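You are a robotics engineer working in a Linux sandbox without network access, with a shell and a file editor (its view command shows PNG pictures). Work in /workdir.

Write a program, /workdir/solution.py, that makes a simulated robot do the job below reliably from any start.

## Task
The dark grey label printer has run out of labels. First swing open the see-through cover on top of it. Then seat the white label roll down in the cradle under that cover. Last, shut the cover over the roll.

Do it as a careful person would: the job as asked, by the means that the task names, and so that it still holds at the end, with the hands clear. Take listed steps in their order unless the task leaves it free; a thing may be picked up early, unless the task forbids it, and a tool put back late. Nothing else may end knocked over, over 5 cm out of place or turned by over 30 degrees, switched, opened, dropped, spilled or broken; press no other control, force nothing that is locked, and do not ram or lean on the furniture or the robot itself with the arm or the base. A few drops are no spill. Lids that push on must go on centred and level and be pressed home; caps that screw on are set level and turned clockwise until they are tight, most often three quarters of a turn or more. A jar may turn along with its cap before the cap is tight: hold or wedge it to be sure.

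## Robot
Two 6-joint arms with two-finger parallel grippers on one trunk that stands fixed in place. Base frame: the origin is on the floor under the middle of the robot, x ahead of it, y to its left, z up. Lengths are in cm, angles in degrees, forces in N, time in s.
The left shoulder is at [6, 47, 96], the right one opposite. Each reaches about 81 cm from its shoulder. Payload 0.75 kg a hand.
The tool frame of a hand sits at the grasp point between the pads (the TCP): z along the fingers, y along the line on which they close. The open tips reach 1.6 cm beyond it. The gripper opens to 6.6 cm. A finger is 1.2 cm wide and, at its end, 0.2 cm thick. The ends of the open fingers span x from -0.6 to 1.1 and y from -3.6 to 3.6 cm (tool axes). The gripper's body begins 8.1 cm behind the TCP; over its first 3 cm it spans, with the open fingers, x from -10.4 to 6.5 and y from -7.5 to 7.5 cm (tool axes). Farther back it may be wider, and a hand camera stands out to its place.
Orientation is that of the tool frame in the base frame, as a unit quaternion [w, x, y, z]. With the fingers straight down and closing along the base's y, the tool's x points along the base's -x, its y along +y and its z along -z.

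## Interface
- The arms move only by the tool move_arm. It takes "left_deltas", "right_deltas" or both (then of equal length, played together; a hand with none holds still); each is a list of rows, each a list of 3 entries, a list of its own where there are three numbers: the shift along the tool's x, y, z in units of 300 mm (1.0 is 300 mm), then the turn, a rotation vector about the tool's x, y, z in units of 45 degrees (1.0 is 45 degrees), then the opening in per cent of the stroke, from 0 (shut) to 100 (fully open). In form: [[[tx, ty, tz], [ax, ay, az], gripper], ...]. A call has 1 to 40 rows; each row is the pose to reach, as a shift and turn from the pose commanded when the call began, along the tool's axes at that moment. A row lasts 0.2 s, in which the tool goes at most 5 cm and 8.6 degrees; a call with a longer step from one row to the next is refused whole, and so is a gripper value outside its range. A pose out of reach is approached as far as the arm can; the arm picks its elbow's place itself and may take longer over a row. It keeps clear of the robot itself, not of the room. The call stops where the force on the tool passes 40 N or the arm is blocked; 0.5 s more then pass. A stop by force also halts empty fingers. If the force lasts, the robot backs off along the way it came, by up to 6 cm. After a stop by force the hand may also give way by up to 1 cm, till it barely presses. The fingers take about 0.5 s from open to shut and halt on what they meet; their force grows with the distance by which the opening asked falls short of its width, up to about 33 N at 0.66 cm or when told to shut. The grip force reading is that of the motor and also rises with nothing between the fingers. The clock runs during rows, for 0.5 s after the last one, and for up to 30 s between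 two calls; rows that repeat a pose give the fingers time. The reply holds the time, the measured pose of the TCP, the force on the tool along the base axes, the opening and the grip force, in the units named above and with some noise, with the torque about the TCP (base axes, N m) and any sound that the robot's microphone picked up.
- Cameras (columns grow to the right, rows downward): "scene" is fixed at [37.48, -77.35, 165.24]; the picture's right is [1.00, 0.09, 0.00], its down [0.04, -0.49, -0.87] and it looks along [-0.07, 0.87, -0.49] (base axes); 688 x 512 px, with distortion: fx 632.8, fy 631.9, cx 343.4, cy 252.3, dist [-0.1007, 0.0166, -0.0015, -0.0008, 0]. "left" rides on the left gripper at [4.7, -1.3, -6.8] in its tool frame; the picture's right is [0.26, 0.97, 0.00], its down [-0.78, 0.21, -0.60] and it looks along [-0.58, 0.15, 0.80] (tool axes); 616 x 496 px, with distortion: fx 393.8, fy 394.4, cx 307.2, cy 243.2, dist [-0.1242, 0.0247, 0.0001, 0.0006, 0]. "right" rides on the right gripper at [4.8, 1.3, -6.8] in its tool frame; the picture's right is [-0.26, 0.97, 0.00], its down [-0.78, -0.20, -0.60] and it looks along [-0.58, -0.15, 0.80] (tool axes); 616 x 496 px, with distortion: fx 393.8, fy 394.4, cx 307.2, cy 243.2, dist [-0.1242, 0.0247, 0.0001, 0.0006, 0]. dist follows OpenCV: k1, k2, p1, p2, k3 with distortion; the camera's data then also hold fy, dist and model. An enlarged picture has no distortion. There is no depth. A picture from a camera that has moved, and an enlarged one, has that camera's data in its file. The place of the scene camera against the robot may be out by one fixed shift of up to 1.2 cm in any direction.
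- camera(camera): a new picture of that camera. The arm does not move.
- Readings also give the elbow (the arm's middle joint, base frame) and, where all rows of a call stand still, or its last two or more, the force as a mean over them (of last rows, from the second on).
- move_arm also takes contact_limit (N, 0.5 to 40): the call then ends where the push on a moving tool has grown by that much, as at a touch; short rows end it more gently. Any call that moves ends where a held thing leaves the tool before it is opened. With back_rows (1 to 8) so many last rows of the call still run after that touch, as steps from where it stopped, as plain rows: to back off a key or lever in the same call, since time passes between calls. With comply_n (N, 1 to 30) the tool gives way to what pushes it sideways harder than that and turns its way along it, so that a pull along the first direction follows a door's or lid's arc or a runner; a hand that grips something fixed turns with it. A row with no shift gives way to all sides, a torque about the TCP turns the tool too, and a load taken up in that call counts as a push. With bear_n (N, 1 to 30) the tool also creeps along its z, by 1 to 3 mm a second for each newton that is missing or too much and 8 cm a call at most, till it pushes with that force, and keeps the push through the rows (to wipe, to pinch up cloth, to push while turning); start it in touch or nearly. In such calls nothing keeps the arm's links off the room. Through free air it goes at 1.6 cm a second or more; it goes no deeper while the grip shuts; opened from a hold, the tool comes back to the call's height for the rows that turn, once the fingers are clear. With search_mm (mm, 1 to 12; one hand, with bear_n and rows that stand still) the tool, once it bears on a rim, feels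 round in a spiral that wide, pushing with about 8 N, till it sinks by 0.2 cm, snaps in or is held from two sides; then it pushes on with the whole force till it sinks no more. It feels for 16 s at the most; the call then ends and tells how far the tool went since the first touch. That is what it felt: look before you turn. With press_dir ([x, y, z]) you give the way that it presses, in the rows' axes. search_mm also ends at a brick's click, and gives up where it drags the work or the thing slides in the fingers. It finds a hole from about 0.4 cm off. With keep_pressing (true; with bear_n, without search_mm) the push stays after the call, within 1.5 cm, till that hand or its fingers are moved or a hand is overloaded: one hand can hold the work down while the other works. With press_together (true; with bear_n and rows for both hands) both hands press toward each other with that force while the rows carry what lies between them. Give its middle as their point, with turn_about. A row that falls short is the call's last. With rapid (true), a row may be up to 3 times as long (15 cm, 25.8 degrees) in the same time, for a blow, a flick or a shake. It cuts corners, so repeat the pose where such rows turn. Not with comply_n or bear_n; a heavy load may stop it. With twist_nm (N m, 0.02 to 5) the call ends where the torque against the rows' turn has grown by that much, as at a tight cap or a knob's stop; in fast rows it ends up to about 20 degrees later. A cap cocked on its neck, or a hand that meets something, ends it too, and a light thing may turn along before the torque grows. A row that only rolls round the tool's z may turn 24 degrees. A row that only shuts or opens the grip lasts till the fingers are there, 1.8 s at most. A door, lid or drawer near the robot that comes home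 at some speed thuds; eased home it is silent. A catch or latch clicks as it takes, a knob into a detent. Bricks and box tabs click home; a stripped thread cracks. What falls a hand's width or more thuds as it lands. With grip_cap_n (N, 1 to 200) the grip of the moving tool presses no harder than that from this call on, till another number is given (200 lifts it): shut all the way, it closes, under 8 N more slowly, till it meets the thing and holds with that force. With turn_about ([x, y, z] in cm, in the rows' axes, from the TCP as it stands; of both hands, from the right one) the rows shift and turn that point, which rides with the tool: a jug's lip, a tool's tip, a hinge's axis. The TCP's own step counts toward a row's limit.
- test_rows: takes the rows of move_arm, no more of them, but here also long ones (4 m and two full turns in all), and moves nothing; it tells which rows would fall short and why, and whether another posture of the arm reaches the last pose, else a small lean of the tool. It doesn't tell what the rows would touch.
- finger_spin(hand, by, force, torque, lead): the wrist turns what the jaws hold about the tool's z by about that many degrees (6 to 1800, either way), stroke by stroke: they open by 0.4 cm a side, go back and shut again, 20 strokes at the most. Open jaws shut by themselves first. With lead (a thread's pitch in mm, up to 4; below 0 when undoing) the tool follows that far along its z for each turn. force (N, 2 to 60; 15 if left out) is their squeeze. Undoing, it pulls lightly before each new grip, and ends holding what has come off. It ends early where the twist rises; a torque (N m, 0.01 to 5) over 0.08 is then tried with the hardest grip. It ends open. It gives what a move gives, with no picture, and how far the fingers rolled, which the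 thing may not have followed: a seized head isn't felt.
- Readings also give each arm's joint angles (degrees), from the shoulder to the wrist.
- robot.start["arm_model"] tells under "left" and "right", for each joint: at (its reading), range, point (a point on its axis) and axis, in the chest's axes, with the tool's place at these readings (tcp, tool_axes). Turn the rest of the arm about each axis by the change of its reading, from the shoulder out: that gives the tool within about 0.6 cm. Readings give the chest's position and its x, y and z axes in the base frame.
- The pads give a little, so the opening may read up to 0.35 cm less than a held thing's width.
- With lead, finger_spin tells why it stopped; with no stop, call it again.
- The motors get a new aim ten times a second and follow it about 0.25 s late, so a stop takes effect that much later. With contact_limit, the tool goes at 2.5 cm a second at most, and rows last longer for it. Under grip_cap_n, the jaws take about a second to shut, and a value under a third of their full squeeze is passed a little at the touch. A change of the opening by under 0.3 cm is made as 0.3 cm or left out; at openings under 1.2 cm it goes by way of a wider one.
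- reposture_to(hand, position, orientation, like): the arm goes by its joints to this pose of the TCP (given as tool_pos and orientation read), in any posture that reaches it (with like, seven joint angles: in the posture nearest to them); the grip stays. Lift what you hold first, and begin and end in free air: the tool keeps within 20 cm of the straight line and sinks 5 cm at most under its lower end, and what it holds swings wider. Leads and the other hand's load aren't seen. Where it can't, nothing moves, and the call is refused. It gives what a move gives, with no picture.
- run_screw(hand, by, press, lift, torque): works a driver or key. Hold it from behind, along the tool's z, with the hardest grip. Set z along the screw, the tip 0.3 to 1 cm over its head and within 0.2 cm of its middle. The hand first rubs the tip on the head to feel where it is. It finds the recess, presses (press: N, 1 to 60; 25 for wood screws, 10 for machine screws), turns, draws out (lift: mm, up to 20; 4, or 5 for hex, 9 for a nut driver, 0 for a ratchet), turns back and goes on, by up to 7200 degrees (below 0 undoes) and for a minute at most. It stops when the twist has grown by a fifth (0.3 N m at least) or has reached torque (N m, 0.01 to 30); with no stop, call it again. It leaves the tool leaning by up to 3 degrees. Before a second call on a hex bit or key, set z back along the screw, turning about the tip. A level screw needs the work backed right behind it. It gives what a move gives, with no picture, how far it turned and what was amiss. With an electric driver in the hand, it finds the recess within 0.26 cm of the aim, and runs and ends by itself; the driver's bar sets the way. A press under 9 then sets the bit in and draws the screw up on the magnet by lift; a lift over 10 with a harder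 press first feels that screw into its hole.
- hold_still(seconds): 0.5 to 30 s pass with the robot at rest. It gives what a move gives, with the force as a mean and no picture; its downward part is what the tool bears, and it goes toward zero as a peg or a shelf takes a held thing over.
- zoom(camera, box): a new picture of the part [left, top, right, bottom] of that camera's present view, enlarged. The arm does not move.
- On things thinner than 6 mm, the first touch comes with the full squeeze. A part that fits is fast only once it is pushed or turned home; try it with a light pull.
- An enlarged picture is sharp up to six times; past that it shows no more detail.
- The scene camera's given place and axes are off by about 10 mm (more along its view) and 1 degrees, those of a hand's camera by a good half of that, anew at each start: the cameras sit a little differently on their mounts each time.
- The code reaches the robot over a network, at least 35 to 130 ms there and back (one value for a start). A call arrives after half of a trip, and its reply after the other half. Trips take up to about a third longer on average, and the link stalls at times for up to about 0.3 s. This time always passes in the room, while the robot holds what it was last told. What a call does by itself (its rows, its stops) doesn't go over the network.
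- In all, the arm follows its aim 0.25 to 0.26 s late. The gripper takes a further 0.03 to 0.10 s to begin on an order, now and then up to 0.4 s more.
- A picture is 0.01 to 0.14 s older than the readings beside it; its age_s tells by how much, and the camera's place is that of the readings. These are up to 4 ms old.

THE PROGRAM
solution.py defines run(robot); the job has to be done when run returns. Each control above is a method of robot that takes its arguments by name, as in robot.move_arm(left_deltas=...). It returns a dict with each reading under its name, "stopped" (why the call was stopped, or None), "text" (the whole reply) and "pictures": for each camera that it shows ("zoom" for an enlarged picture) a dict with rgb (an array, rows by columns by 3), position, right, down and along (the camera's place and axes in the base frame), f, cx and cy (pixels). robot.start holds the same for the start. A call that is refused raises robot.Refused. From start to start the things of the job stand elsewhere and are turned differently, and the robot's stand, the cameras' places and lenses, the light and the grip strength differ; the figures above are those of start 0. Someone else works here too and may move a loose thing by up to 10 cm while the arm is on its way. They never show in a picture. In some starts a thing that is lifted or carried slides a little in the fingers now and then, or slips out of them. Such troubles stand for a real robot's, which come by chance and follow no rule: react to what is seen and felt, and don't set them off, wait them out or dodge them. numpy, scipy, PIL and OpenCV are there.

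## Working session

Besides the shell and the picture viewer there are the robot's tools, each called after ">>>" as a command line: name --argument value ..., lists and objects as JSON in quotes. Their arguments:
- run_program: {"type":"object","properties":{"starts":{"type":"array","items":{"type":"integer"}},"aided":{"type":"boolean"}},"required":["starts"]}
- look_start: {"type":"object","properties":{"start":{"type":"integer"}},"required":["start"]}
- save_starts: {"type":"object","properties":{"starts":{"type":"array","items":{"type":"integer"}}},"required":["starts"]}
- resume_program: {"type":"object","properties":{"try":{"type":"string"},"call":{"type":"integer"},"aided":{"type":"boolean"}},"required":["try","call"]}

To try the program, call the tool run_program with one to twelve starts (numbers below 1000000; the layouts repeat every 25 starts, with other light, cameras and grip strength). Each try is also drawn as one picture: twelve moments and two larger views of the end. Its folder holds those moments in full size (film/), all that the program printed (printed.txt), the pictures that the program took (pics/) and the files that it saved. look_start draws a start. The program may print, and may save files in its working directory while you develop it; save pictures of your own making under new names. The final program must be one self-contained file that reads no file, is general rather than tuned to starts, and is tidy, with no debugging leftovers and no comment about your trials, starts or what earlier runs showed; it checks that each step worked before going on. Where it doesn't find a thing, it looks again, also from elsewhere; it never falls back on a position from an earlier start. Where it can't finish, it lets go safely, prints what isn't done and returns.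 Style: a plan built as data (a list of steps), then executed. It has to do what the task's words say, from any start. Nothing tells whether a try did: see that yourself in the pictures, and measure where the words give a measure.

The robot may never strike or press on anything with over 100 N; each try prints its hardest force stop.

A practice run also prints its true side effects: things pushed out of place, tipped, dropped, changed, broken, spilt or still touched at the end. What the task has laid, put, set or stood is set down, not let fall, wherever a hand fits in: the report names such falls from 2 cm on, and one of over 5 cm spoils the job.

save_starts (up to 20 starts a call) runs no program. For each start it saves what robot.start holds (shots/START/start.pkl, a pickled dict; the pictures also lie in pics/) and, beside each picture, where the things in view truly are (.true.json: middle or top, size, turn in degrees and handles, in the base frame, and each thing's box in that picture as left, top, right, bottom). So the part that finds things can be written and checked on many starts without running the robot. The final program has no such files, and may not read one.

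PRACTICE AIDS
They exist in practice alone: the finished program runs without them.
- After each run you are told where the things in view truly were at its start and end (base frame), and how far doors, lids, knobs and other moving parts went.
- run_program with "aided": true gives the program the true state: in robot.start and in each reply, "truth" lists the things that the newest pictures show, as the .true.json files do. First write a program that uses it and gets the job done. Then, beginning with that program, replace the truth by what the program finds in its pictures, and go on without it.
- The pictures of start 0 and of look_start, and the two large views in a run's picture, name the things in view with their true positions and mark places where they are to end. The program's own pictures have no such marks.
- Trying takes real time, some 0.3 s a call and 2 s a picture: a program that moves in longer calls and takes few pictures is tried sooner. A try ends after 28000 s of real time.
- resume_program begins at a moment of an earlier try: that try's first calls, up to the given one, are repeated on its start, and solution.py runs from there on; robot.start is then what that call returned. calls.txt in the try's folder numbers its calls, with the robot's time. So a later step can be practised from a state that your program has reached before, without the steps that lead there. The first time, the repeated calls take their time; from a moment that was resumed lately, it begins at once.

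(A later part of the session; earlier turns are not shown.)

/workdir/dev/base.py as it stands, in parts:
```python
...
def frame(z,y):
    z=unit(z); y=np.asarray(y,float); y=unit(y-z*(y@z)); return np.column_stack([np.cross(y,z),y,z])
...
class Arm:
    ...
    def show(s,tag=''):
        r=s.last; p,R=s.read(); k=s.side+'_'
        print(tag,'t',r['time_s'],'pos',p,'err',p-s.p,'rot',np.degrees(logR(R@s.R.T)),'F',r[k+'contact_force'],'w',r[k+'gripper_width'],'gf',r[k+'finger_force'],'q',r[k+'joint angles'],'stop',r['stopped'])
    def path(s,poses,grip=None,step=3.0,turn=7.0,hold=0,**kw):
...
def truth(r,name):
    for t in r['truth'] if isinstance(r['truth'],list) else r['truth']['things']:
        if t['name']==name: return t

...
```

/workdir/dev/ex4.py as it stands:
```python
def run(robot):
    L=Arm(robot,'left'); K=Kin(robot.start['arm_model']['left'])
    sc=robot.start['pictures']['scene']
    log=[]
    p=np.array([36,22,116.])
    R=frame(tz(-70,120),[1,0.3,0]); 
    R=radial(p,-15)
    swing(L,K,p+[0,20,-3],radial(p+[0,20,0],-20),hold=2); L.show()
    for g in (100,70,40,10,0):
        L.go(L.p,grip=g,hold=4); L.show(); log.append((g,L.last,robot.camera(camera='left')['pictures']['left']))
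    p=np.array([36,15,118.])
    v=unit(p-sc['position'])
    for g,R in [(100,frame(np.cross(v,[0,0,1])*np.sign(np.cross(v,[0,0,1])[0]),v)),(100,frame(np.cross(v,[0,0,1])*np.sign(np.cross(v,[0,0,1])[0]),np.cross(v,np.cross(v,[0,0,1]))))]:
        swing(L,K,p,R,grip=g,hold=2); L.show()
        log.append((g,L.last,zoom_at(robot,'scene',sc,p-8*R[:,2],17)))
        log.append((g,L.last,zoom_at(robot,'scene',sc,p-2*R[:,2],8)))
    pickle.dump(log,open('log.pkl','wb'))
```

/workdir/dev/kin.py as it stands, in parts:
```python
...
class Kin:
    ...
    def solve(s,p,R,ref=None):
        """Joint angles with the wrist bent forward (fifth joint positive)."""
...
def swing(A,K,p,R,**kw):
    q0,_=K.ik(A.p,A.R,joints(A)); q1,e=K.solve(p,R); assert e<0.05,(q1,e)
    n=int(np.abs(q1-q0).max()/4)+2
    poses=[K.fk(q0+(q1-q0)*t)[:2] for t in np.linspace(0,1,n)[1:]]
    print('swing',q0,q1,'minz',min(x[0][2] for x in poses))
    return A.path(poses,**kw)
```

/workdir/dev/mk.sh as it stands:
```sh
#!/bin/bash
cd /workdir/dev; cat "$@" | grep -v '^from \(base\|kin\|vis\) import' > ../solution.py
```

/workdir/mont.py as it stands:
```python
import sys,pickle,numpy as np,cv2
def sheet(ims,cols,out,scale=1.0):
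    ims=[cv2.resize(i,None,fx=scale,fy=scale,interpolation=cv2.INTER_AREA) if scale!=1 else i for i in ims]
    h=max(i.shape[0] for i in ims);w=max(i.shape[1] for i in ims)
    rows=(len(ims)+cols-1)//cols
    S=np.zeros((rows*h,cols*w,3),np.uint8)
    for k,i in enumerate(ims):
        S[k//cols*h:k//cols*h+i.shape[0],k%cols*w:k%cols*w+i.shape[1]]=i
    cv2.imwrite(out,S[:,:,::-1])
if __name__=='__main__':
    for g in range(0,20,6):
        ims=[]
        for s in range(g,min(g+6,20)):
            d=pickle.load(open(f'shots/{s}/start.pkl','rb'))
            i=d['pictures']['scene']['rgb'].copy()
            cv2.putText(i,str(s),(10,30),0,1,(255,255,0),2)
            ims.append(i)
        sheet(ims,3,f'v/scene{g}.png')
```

View /workdir/v/a.png

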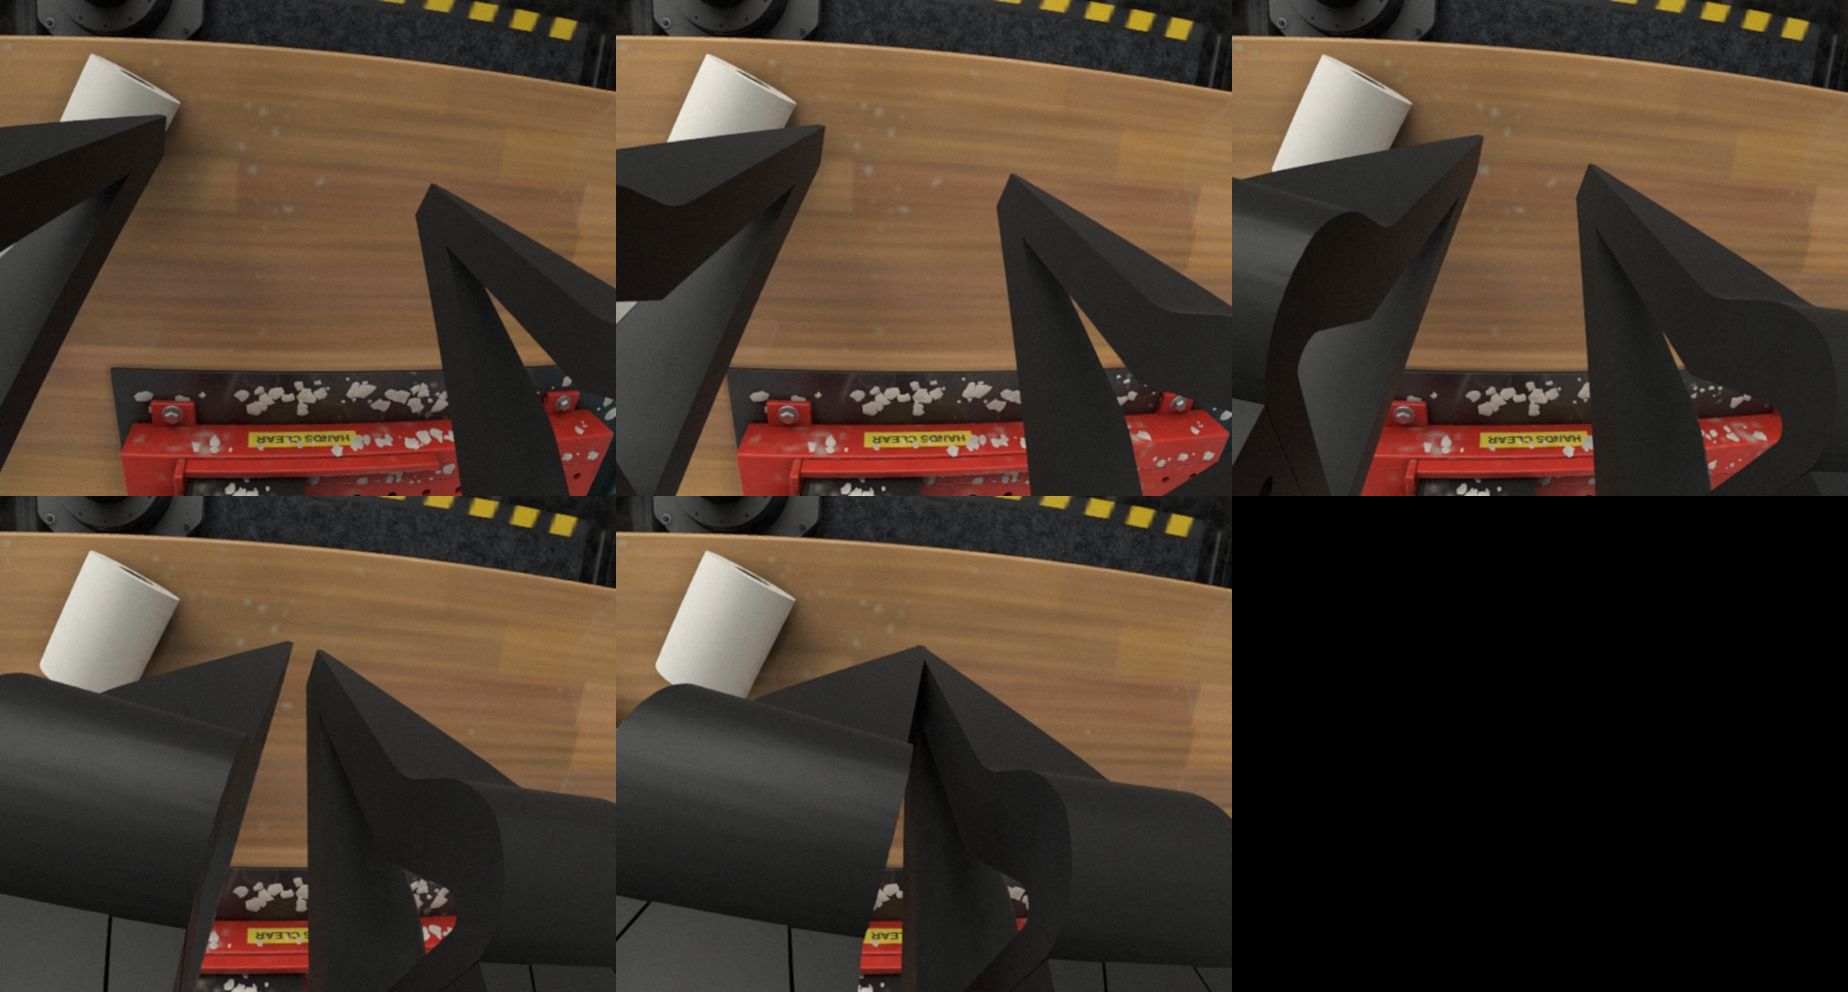

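View /workdir/v/b.png

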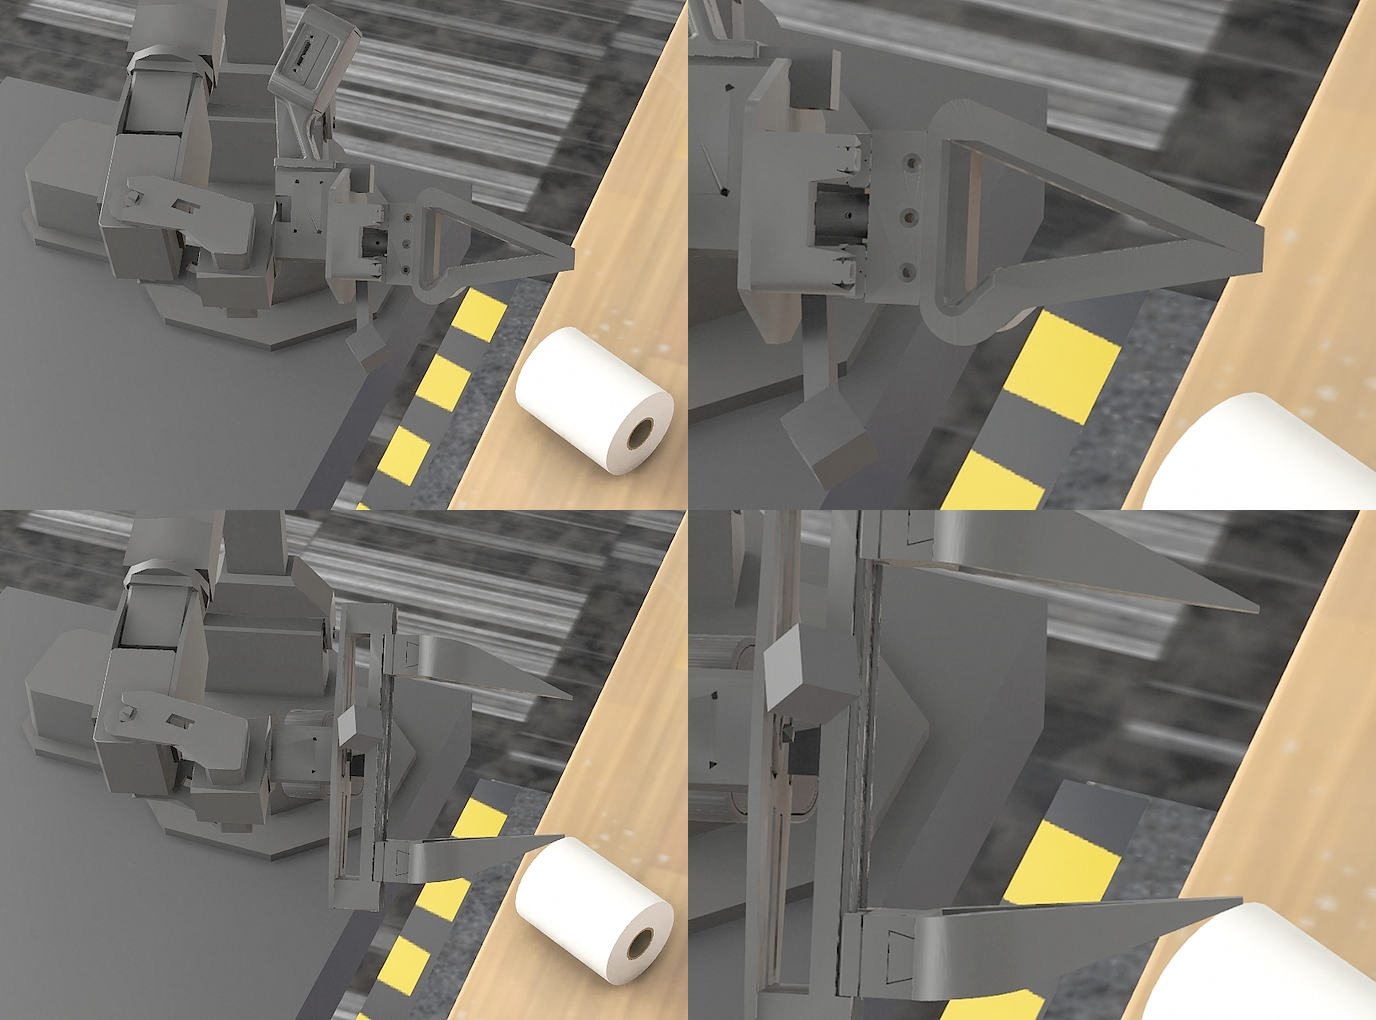

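```bash
cd /workdir/dev; cat > geo.py <<'E'
import cv2
import numpy as np
from scipy.optimize import least_squares
from scipy.spatial import ConvexHull
from scipy.spatial.transform import Rotation

X, Y, Z = np.eye(3)


# ---------------------------------------------------------------- geometry

def unit(v):
    v = np.asarray(v, float)
    return v / np.linalg.norm(v, axis=-1, keepdims=True)


def pose(place=(0, 0, 0), axes=np.eye(3)):
    T = np.eye(4)
    T[:3, :3], T[:3, 3] = axes, place
    return T


def turn(degrees, about=(0, 0, 0)):
    """The turn by a rotation vector (degrees) about a point."""
    R = Rotation.from_rotvec(np.asarray(degrees, float), degrees=True).as_matrix()
    return pose(about - R @ about, R)


def turn_of(T):
    return Rotation.from_matrix(T[:3, :3]).as_rotvec(degrees=True)


def inv(T):
    return pose(-T[:3, :3].T @ T[:3, 3], T[:3, :3].T)


def apply(T, points):
    return np.asarray(points, float) @ T[:3, :3].T + T[:3, 3]


def aim(place, z, y):
    """The pose at a place with the given z axis and its y axis as near to y as can be."""
    z = unit(z)
    y = unit(y - z * np.dot(y, z))
    return pose(place, np.column_stack([np.cross(y, z), y, z]))


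def heading(yaw, down=0.0):
    yaw, down = np.radians([yaw, down])
    return np.array([np.cos(yaw) * np.cos(down), np.sin(yaw) * np.cos(down), -np.sin(down)])


def gap(A, B):
    """Distance (cm) and angle (degrees) between two poses."""
    return np.linalg.norm(A[:3, 3] - B[:3, 3]), np.linalg.norm(turn_of(inv(A) @ B))


def blend(A, B, share):
    axes = A[:3, :3] @ turn(share * turn_of(inv(A) @ B))[:3, :3]
    return pose(A[:3, 3] + share * (B[:3, 3] - A[:3, 3]), axes)


def angle_between(a, b):
    return np.degrees(np.arccos(np.clip(np.dot(unit(a), unit(b)), -1, 1)))
E
cat > vis.py <<'E'
from geo import *

# ---------------------------------------------------------------- shapes

class Part:
    """A convex piece of a thing, with the kind of surface it shows."""

    def __init__(self, kind, points, traced=True):
        self.kind, self.traced = kind, traced
        hull = ConvexHull(points)
        face = np.repeat(np.arange(len(hull.simplices)), 3)
        other = hull.neighbors.ravel()
        ends = hull.points[hull.simplices[:, [[1, 2], [0, 2], [0, 1]]].reshape(-1, 2)]
        self.corners = hull.points[hull.vertices]
        self.edges = ends[face < other]
        self.sides = hull.equations[np.c_[face, other][face < other]]
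        self.planes = np.unique(hull.equations.round(5), axis=0)

    def moved(self, T):
        part = object.__new__(Part)
        part.kind, part.traced = self.kind, self.traced
        part.corners, part.edges = apply(T, self.corners), apply(T, self.edges)
        part.sides, part.planes = self.sides @ inv(T), self.planes @ inv(T)
        return part

    def outline(self, eye, spacing):
        """Points on the outline seen from the eye, and the outward direction at each."""
        facing = self.sides @ np.append(eye, 1) > 0
        a, b = self.edges[facing[:, 0] != facing[:, 1]].transpose(1, 0, 2)
        spans = np.linalg.norm(unit(a - eye) - unit(b - eye), axis=1)
        stops = np.cumsum(spans)
        at = np.arange(spacing / 2, spans.sum(), spacing)
        i = np.searchsorted(stops, at)
        points = b[i] + (a[i] - b[i]) * ((stops[i] - at) / spans[i])[:, None]
        out = unit(np.cross(a[i] - eye, b[i] - eye))
        out *= np.sign(np.sum(out * (points - self.corners.mean(0)), axis=1))[:, None]
        return points, out

    def hit(self, eye, points):
        """Where each ray from the eye enters the part (1 at the point; inf for a miss)."""
        slope = (points - eye) @ self.planes[:, :3].T
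        t = -(self.planes @ np.append(eye, 1)) / np.where(abs(slope) < 1e-9, 1e-9, slope)
        enter = np.where(slope <= -1e-9, t, 0).max(1, initial=0)
        return np.where(enter < np.where(slope > -1e-9, t, np.inf).min(1), enter, np.inf)


def box(xs, ys, zs, rounding=0.0):
    corners = np.array([[x, y, z] for x in xs for y in ys for z in zs], float)
    if not rounding:
        return corners
    octant = unit([[1, 0, 0], [0, 1, 0], [0, 0, 1], [2, 1, 0], [1, 2, 0],
                   [2, 0, 1], [1, 0, 2], [0, 2, 1], [0, 1, 2]])
    signs = np.sign(corners - corners.mean(0))
    return (corners[:, None] + rounding * signs[:, None] * (octant - 1)).reshape(-1, 3)


def lathe(profile, at=(0, 0), sides=24):
    """A round solid about an upright axis, from (radius, height) pairs."""
    a = np.linspace(0, 2 * np.pi, sides, endpoint=False)
    return np.vstack([np.c_[at[0] + r * np.cos(a), at[1] + r * np.sin(a), np.full(sides, z)]
                      for r, z in profile])


def placed(parts, T):
    return [part.moved(T) for part in parts]


# ---------------------------------------------------------------- pictures

KINDS = ["wood", "dark", "white", "green", "glass", "core", "robot"]
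WOOD, DARK, WHITE, GREEN, GLASS, CORE, ROBOT = range(len(KINDS))

# For a surface in front of another: the mix of red, green and blue that is higher in front.
CONTRAST = {
    (DARK, WOOD): (-1.0, 0.0, 0.8), (GLASS, WOOD): (-1.0, 0.0, 0.9),
    (WHITE, WOOD): (-0.3, 0.2, 0.8), (WHITE, DARK): (0.3, 0.3, 0.3),
    (WHITE, GLASS): (0.3, 0.3, 0.3),
    (DARK, WHITE): (-0.3, -0.3, -0.3), (GLASS, WHITE): (-0.6, -0.3, 0.0),
    (GREEN, DARK): (-0.4, 1.0, -0.6), (CORE, WHITE): (-0.2, -0.3, -0.5),
    (ROBOT, WOOD): (-0.7, -0.3, 0.0),
}


def ramp(value, low, high):
    return np.clip((value - low) / (high - low), 0, 1)


class View:
    """A picture with its lens and the pose of its camera."""

    def __init__(self, picture):
        self.rgb = np.asarray(picture["rgb"], np.float32)
        self.size = np.array(self.rgb.shape[1::-1])
        self.focal = np.array([picture["f"], picture.get("fy", picture["f"])], float)
        self.middle = np.array([picture["cx"], picture["cy"]], float)
        self.dist = np.array(picture.get("dist", np.zeros(5)), float)
        self.pose = aim(picture["position"], picture["along"], np.array(picture["down"], float))
        self.smooth = cv2.GaussianBlur(self.rgb, (0, 0), 1.0)
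        self.likeness = self._likeness()

    def _likeness(self):
        """How much each pixel looks like each kind of surface."""
        r, g, b = np.moveaxis(self.smooth, 2, 0)
        total = r + g + b + 15
        warm, green = (r - b) / total, (g - np.maximum(r, b)) / total
        wood = ramp(warm, 0.10, 0.17) * ramp(g / total, 0.24, 0.28) * ramp(-green, 0.0, 0.03)
        level = np.median(total[wood > 0.9]) if (wood > 0.9).sum() > 500 else 350
        plain = ramp(-warm, -0.15, -0.09) * ramp(-green, -0.10, -0.04)
        bright = ramp(total / level, 0.62, 0.95)
        maps = {WOOD: wood, DARK: plain * (1 - bright), WHITE: plain * bright,
                GREEN: ramp(green, 0.06, 0.14), GLASS: plain * (1 - 0.5 * bright),
                CORE: 1 - plain * bright, ROBOT: plain * (1 - ramp(total / level, 0.4, 0.7))}
        return np.stack([maps[kind] for kind in range(len(KINDS))])

    @property
    def eye(self):
        return self.pose[:3, 3]

    def project(self, points):
        local = apply(inv(self.pose), points)
        depth = np.maximum(local[..., 2], 1e-3)
        x, y = np.clip(local[..., 0] / depth, -1.4, 1.4), np.clip(local[..., 1] / depth, -1.4, 1.4)
        k1, k2, p1, p2, k3 = self.dist
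        r = x * x + y * y
        gain = 1 + r * (k1 + r * (k2 + r * k3))
        bent = np.stack([x * gain + 2 * p1 * x * y + p2 * (r + 2 * x * x),
                         y * gain + 2 * p2 * x * y + p1 * (r + 2 * y * y)], axis=-1)
        return bent * self.focal + self.middle

    def shows(self, pixels, margin=2):
        return np.all((pixels >= margin) & (pixels < self.size - 1 - margin), axis=-1)


class Outline:
    """The visible edges of a shape in a view, as points with the surfaces on their two sides."""

    def __init__(self, view, parts, others=(), spacing=6.0, margin=3):
        everything = list(parts) + list(others)
        rows = []
        for part in parts:
            if not part.traced:
                continue
            points, out = part.outline(view.eye, spacing / view.focal[0])
            inside = view.shows(view.project(points), margin)
            points, out = points[inside], out[inside]
            pixel = np.linalg.norm(points - view.eye, axis=1)[:, None] / view.focal[0]
            behind = np.full(len(points), WOOD)
            nearest = np.full(len(points), np.inf)
            free = np.ones(len(points), bool)
            for other in everything:
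                if other is part:
                    continue
                at = other.hit(view.eye, points + 2 * pixel * out)
                if not (other.kind == GLASS and part in ROLL_THROUGH):
                    free &= np.minimum(at, other.hit(view.eye, points - 2 * pixel * out)) > 1 - 8 / view.focal[0]
                behind = np.where(at < nearest, other.kind, behind)
                nearest = np.minimum(at, nearest)
            free &= np.array([(part.kind, kind) in CONTRAST for kind in behind], bool)
            rows.append((points[free], out[free], np.full(free.sum(), part.kind), behind[free]))
        self.view = view
        self.points, self.out, self.front, self.behind = (np.concatenate(c) for c in zip(*rows))

    def find_edges(self, reach):
        """Looks across the outline for the strongest matching edge; gives pixels, normals, hits."""
        view = self.view
        pixels = view.project(self.points)
        along = view.project(self.points + 0.01 * np.cross(self.out, unit(self.points - view.eye))) - pixels
        along = unit(along)
        normal = np.c_[along[:, 1], -along[:, 0]]
        normal *= np.sign(np.sum(normal * (view.project(self.points + 0.01 * self.out) - pixels), 1))[:, None]
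        steps = np.arange(-reach - 2, reach + 2.1, 0.5)
        mix = np.array([CONTRAST[pair] for pair in zip(self.front, self.behind)], np.float32)
        profile = 0
        for side in (-1.5, 0, 1.5):
            grid = ((pixels + side * along)[:, None] + steps[:, None] * normal[:, None]).astype(np.float32)
            colours = cv2.remap(view.smooth, grid, None, cv2.INTER_LINEAR, borderMode=cv2.BORDER_REPLICATE)
            profile = profile + np.einsum("nsc,nc->ns", colours, mix) / 3
        drop, steps = profile[:, :-4] - profile[:, 4:], steps[2:-2]
        peak = (drop[:, 1:-1] >= drop[:, :-2]) & (drop[:, 1:-1] > drop[:, 2:])
        merit = np.where(peak, drop[:, 1:-1], 0) * np.exp(-0.7 * (steps[1:-1] / reach) ** 2)
        best, n = merit.argmax(1) + 1, np.arange(len(pixels))
        before, top, after = drop[n, best - 1], drop[n, best], drop[n, best + 1]
        shift = steps[best] + 0.25 * (before - after) / np.minimum(before - 2 * top + after, -1e-6)
        found = (merit.max(1) > 0) & (top > 4)
        return pixels + np.where(found, shift, 0)[:, None] * normal, normal, found

ROLL_THROUGH = ()

def nudge(step, about):
    """The small move given by a turn (degrees) about a point and a shift."""
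    return pose(step[3:]) @ turn(step[:3], about)


def contrast_score(outline, moves, depths=(0.25, 0.7, 1.5)):
    """For each move of the shape, how well the surfaces on both sides of its outline match."""
    view = outline.view
    pair = outline.front * len(KINDS) + outline.behind
    weight = np.bincount(pair)[pair] ** -0.5
    take = np.unique(np.linspace(0, len(pair) - 1, 160).astype(int))
    depth = np.resize(depths, len(take))[:, None]
    front, behind, weight = outline.front[take], outline.behind[take], weight[take]
    score = 0
    for side in (-1, 1):
        points = outline.points[take] + side * depth * outline.out[take]
        pixels = view.project(points @ moves[:, :3, :3].transpose(0, 2, 1) + moves[:, None, :3, 3])
        u, v = np.moveaxis(np.clip(pixels + 0.5, 0, view.size - 1).astype(int), 2, 0)
        like, unlike = (front, behind) if side < 0 else (behind, front)
        score = score + (view.likeness[like, v, u] - view.likeness[unlike, v, u]) * view.shows(pixels, 0)
    return score @ weight / (2 * weight.sum())


def search(view, parts, T, spread, others=(), rounds=9):
    """The pose near T, within about the spread (3 turns, 3 shifts), that matches the view best."""
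    about = apply(T, np.vstack([part.corners for part in parts]).mean(0))
    outline = Outline(view, placed(parts, T), others, margin=-60)
    if len(outline.points) < 20:
        return T, 0.0
    random = np.random.default_rng(0)
    spread = np.asarray(spread, float)
    steps = random.normal(size=(2500, 6)) * spread
    for i in range(rounds):
        R = Rotation.from_rotvec(steps[:, :3], degrees=True).as_matrix()
        moves = np.tile(np.eye(4), (len(steps), 1, 1))
        moves[:, :3, :3], moves[:, :3, 3] = R, steps[:, 3:] + about - R @ about
        score = contrast_score(outline, moves) - 0.004 * np.sum((steps / spread) ** 2, axis=1)
        order = np.argsort(-score)[:25]
        best = steps[order]
        steps = np.vstack([best, np.repeat(best, 24, 0) + random.normal(size=(600, 6)) * spread * 0.4 * 0.72 ** i])
    return nudge(best[0], about) @ T, score[order[0]]


def refine(views, parts, T, spread, others=(), reaches=(10, 6, 4, 3, 2), anchor=None):
    """Lays the shape's outline on the edges in the views; gives the pose and the share that fits."""
    anchor = T if anchor is None else anchor
    about = apply(anchor, np.vstack([part.corners for part in parts]).mean(0))
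    step = np.r_[turn_of(T @ inv(anchor)), apply(T @ inv(anchor), about) - about]
    share = 0.0
    for reach in reaches:
        matches, count = [], 0
        for view in views:
            outline = Outline(view, placed(parts, T), others)
            if len(outline.points):
                pixels, normals, found = outline.find_edges(reach)
                count += len(found)
                points = apply(anchor @ inv(T), outline.points[found])
                matches.append((view, points, pixels[found], normals[found]))
        if sum(len(match[1]) for match in matches) < 15:
            return T, 0.0

        def misses(step):
            move = nudge(step, about)
            return np.concatenate([np.sum((view.project(apply(move, points)) - pixels) * normals, 1)
                                   for view, points, pixels, normals in matches])

        def costs(step):
            scale = 0.3 * reach
            miss = misses(step)
            return np.r_[0.5 * np.sign(miss) * scale * np.sqrt(np.log1p((miss / scale) ** 2)), step / spread]

        step = least_squares(costs, step, x_scale=spread, method="lm", max_nfev=120).x
        T = nudge(step, about) @ anchor
        share = np.sum(abs(misses(step)) < 1.2) / count
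    return T, share
E
cat > models.py <<'E'
from vis import *
D0=dict(bx=8.5,by0=0.,by1=17.,bz=-7.7,br=0.25,px0=0.2,px1=8.2,py0=9.,py1=17.,pz=0.03,btr=1.15,btz=0.6,btr2=0.95,
        cx=5.5,cy0=0.,cy1=9.6,cz=7.2,wz=1.7,tx=1.5,ty=11.3,tz0=5.5,tz1=6.1,yx=5.,yy=23.5,yz=-5.2,kx=4.8,ky0=0.9,ky1=8.6,kz=4.0,dr=1.5,dz=0.7,ox=5.5,oy=0.8)
def printer(d=D0):
    g=type('D',(),d)
    body=[Part(DARK,box((-g.bx,g.bx),(g.by0,g.by1),(g.bz,0),g.br)),
      Part(WHITE,box((g.px0,g.px1),(g.py0,g.py1),(0,g.pz))),
      Part(GREEN,lathe([(g.btr,0),(g.btr,g.btz),(g.btr2,0.8)],(-4.5,13.5))),
      Part(DARK,lathe([(g.dr,0),(g.dr,g.dz),(g.dr-0.2,g.dz+0.2)],(4.2,13))),
      Part(DARK,lathe([(1.7,0.9),(1.7,2.6)],(4.2,13),10),False),
      Part(WHITE,box((-g.yx,g.yx),(17,g.yy),(g.yz-0.3,g.yz))),
      Part(DARK,box((-g.kx,-4.2),(g.ky0,g.ky1),(0,g.kz),0.15)),
      Part(DARK,box((4.2,g.kx),(g.ky0,g.ky1),(0,g.kz),0.15))]
    cover=[Part(GLASS,box((-g.cx,g.cx),(g.cy0,g.cy1),(g.cz-0.3,g.cz))),
      Part(GLASS,box((-g.cx,g.cx),(g.cy1-0.3,g.cy1),(g.wz,g.cz))),
      Part(DARK,box((-g.tx,g.tx),(g.cy1,g.ty),(g.tz0,g.tz1),0.15)),
      Part(DARK,box((-g.ox,-g.ox+0.4),(0,g.oy),(0.1,6.9))),
      Part(DARK,box((g.ox-0.4,g.ox),(0,g.oy),(0.1,6.9)))]
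    return body,cover
BODY,COVER=printer()
def swung(a): return turn([a,0,0],np.array([0,0,0.5]))
def draw(view,parts,others=(),img=None,reach=2):
    im=view.rgb.astype(np.uint8).copy() if img is None else img
    o=Outline(view,parts,others)
    if not len(o.points): return im
    px,n,f=o.find_edges(reach); p0=view.project(o.points)
    for a,b,k in zip(p0,px,f):
        ok=k and np.linalg.norm(a-b)<1.2
        cv2.circle(im,tuple(int(round(v*8)) for v in a),8,(0,255,0) if ok else (255,0,255),-1,cv2.LINE_AA,3)
    return im
E
cat > t2.py <<'E'
import pickle,time,sys
sys.path.insert(0,'..')
from mont import sheet
from models import *
np.set_printoptions(precision=2, suppress=True, linewidth=200)
ims=[];out=[]
for s in [3,8,15,16,6,0]:
    P,log,roll=pickle.load(open(f'../runs/003_start{s}/log.pkl','rb'))
    v=View(log[0]); T=pose([P[0],P[1],98.5]); parts=BODY+COVER
    t=time.time()
    T1,sc=search(v,parts,T,[1,1,2,1.5,1.5,1.5]); t1=time.time()
    T2,sh=refine([v],parts,T1,np.array([1,1,2,1.5,1.5,1.5]),anchor=T)
    print(s,sc,sh,turn_of(T2),T2[:3,3]-T[:3,3],t1-t,time.time()-t1)
    ims.append(draw(v,placed(parts,T2))); out.append((log[0],T2,0)); out.append((log[1],T2,0))
sheet(ims,3,'../v/a.png')
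pickle.dump(out,open('fit1.pkl','wb'))
E
python3 t2.py
```

```text
3 0.705886547024221 0.8884758364312267 [0.81 0.17 0.3 ] [-0.88  1.38 -0.24] 0.2885117530822754 0.10501480102539062
8 0.71766971919347 0.6819787985865724 [-1.1   0.38 -0.31] [-0.03 -1.33 -0.6 ] 0.22507238388061523 0.20228242874145508
15 0.797769653159133 0.5878048780487805 [ 0.74 -0.54 -1.22] [1.75 0.77 1.31] 0.22368979454040527 0.13909578323364258
16 0.8188177011806588 0.5920398009950248 [ 1.23 -0.44 -0.1 ] [ 0.17  1.68 -0.49] 0.22709989547729492 0.11601996421813965
6 0.7722930886006769 0.8260869565217391 [ 0.16 -0.82  0.42] [0.96 0.57 0.83] 0.21510934829711914 0.10518622398376465
0 0.6247207100806458 0.9273356401384083 [ 1.63 -0.71 -0.07] [0.94 1.95 0.83] 0.2247304916381836 0.10851287841796875
```

View /workdir/v/a.png

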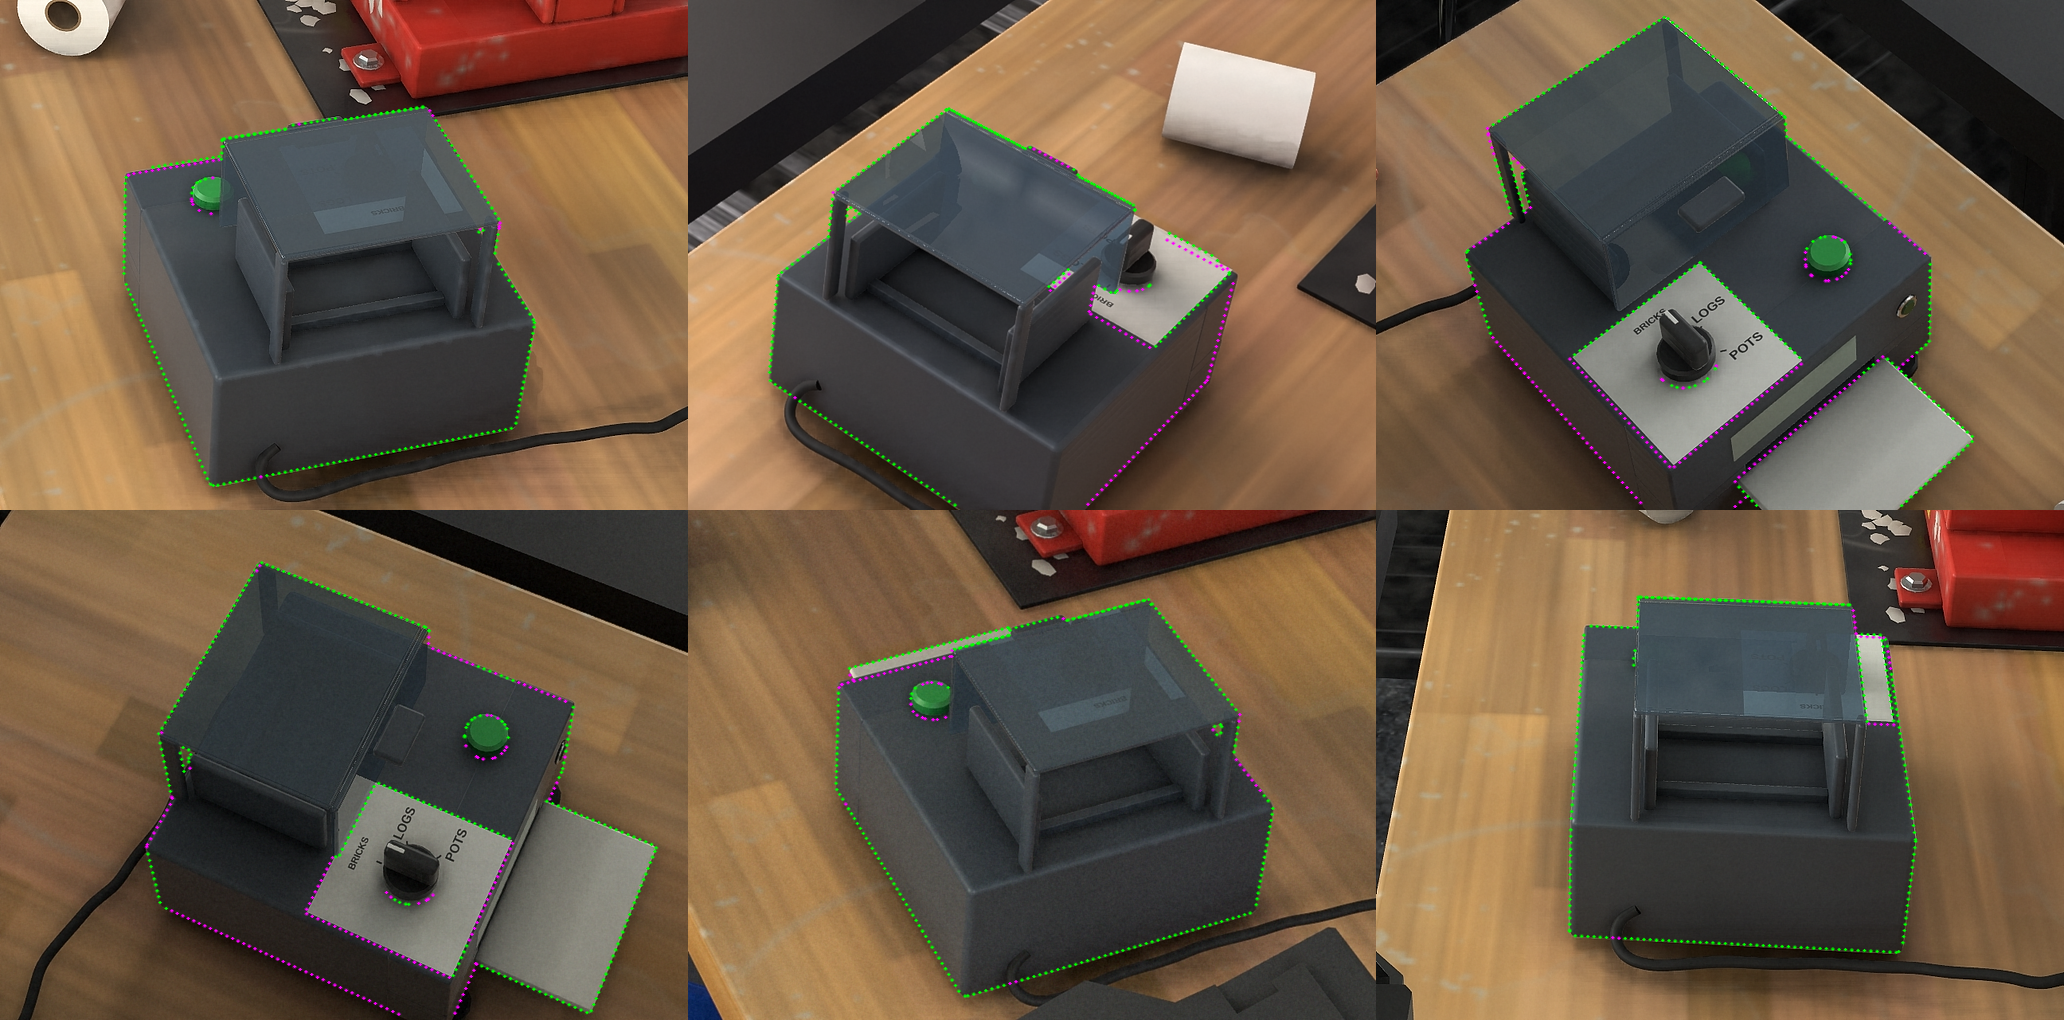

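```bash
cd /workdir/dev; cat > ex5.py <<'E'
def campose(eye,target,side,yhint,up=15):
    # tool pose whose camera looks at the target (target 'up' degrees above the image middle)
    sg=1 if side=='left' else -1
    C=np.array([[0.26*sg,0.97,0],[-0.78,0.21*sg,-0.60],[-0.58,0.15*sg,0.80]])
    d=unit(C[2]*np.cos(np.radians(up))-C[1]*np.sin(np.radians(up)))
    A=frame(d,[0,1,0]); B=frame(np.array(target)-eye,yhint); R=B@A.T
    return eye-R@np.array([4.7,-1.3*sg,-6.8]),R
def run(robot):
    L=Arm(robot,'left'); K=Kin(robot.start['arm_model']['left'])
    Rr=Arm(robot,'right'); KR=Kin(robot.start['arm_model']['right'])
    cov=truth(robot.start,'label printer roll cover'); P=np.array(cov['pivot'])-[0,0,.5]
    sc=robot.start['pictures']['scene']
    log=[]
    def pic(A,tag):
        r=robot.camera(camera=A.side); log.append((tag,A.side,{k:v for k,v in A.last.items() if k not in('pictures','truth')},r['pictures'][A.side]))
    def visit(A,K,eye,target,yh,tag,up=15,**kw):
        p,R=campose(P+eye,P+target,A.side,yh,up)
        q,e=K.solve(p,R)
        if e>0.05: print('no',tag,q,e); return
        swing(A,K,p,R,hold=3,**kw); A.show(tag); pic(A,tag)
    visit(L,K,[-6,22,26],[0,11,0],[0,1,0],'a')
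    visit(L,K,[-12,22,24],[0,11,0],[0.6,0.8,0],'b')
    visit(L,K,[-2,30,20],[0,11,0],[1,0,0],'c')
    visit(L,K,[-14,14,24],[0,10,0],[0.3,1,0],'d')
    visit(L,K,[-22,14,16],[0,10,0],[0,1,0],'e')
    visit(L,K,[-22,12,20],[0,10,0],[0,-1,0],'f')
    visit(L,K,[-22,10,14],[0,10,2],[0,-1,0],'g')
    visit(L,K,[-20,16,12],[0,10,2],[0,-1,0],'h')
    visit(L,K,[-22,10,14],[0,10,2],[0,-1,0],'g2')
    visit(L,K,[-22,2,16],[0,10,2],[0,-1,0],'i')
    visit(L,K,[-22,10,14],[0,10,2],[0,-1,0],'g3')
    visit(L,K,[-22,10,22],[0,10,2],[0,-1,0],'j')
    visit(L,K,[-22,10,14],[0,10,2],[0,-1,0],'g4')
    visit(L,K,[-12,22,24],[0,11,0],[0.6,0.8,0],'b2')
    visit(Rr,KR,[-10,-22,28],[0,6,2],[-1,0.3,0],'r1')
    log.append(('rz','right',log[-1][2],robot.zoom(camera='right',box=[150,10,450,250])['pictures']['zoom']))
    visit(Rr,KR,[-4,-18,28],[0,6,2],[-1,0.1,0],'r2')
    log.append(('rz','right',log[-1][2],robot.zoom(camera='right',box=[150,10,450,250])['pictures']['zoom']))
    pickle.dump((P,robot.start['arm_model'],log),open('log.pkl','wb'))
E
./mk.sh base.py kin.py ex5.py
```

```text
(no output)
```

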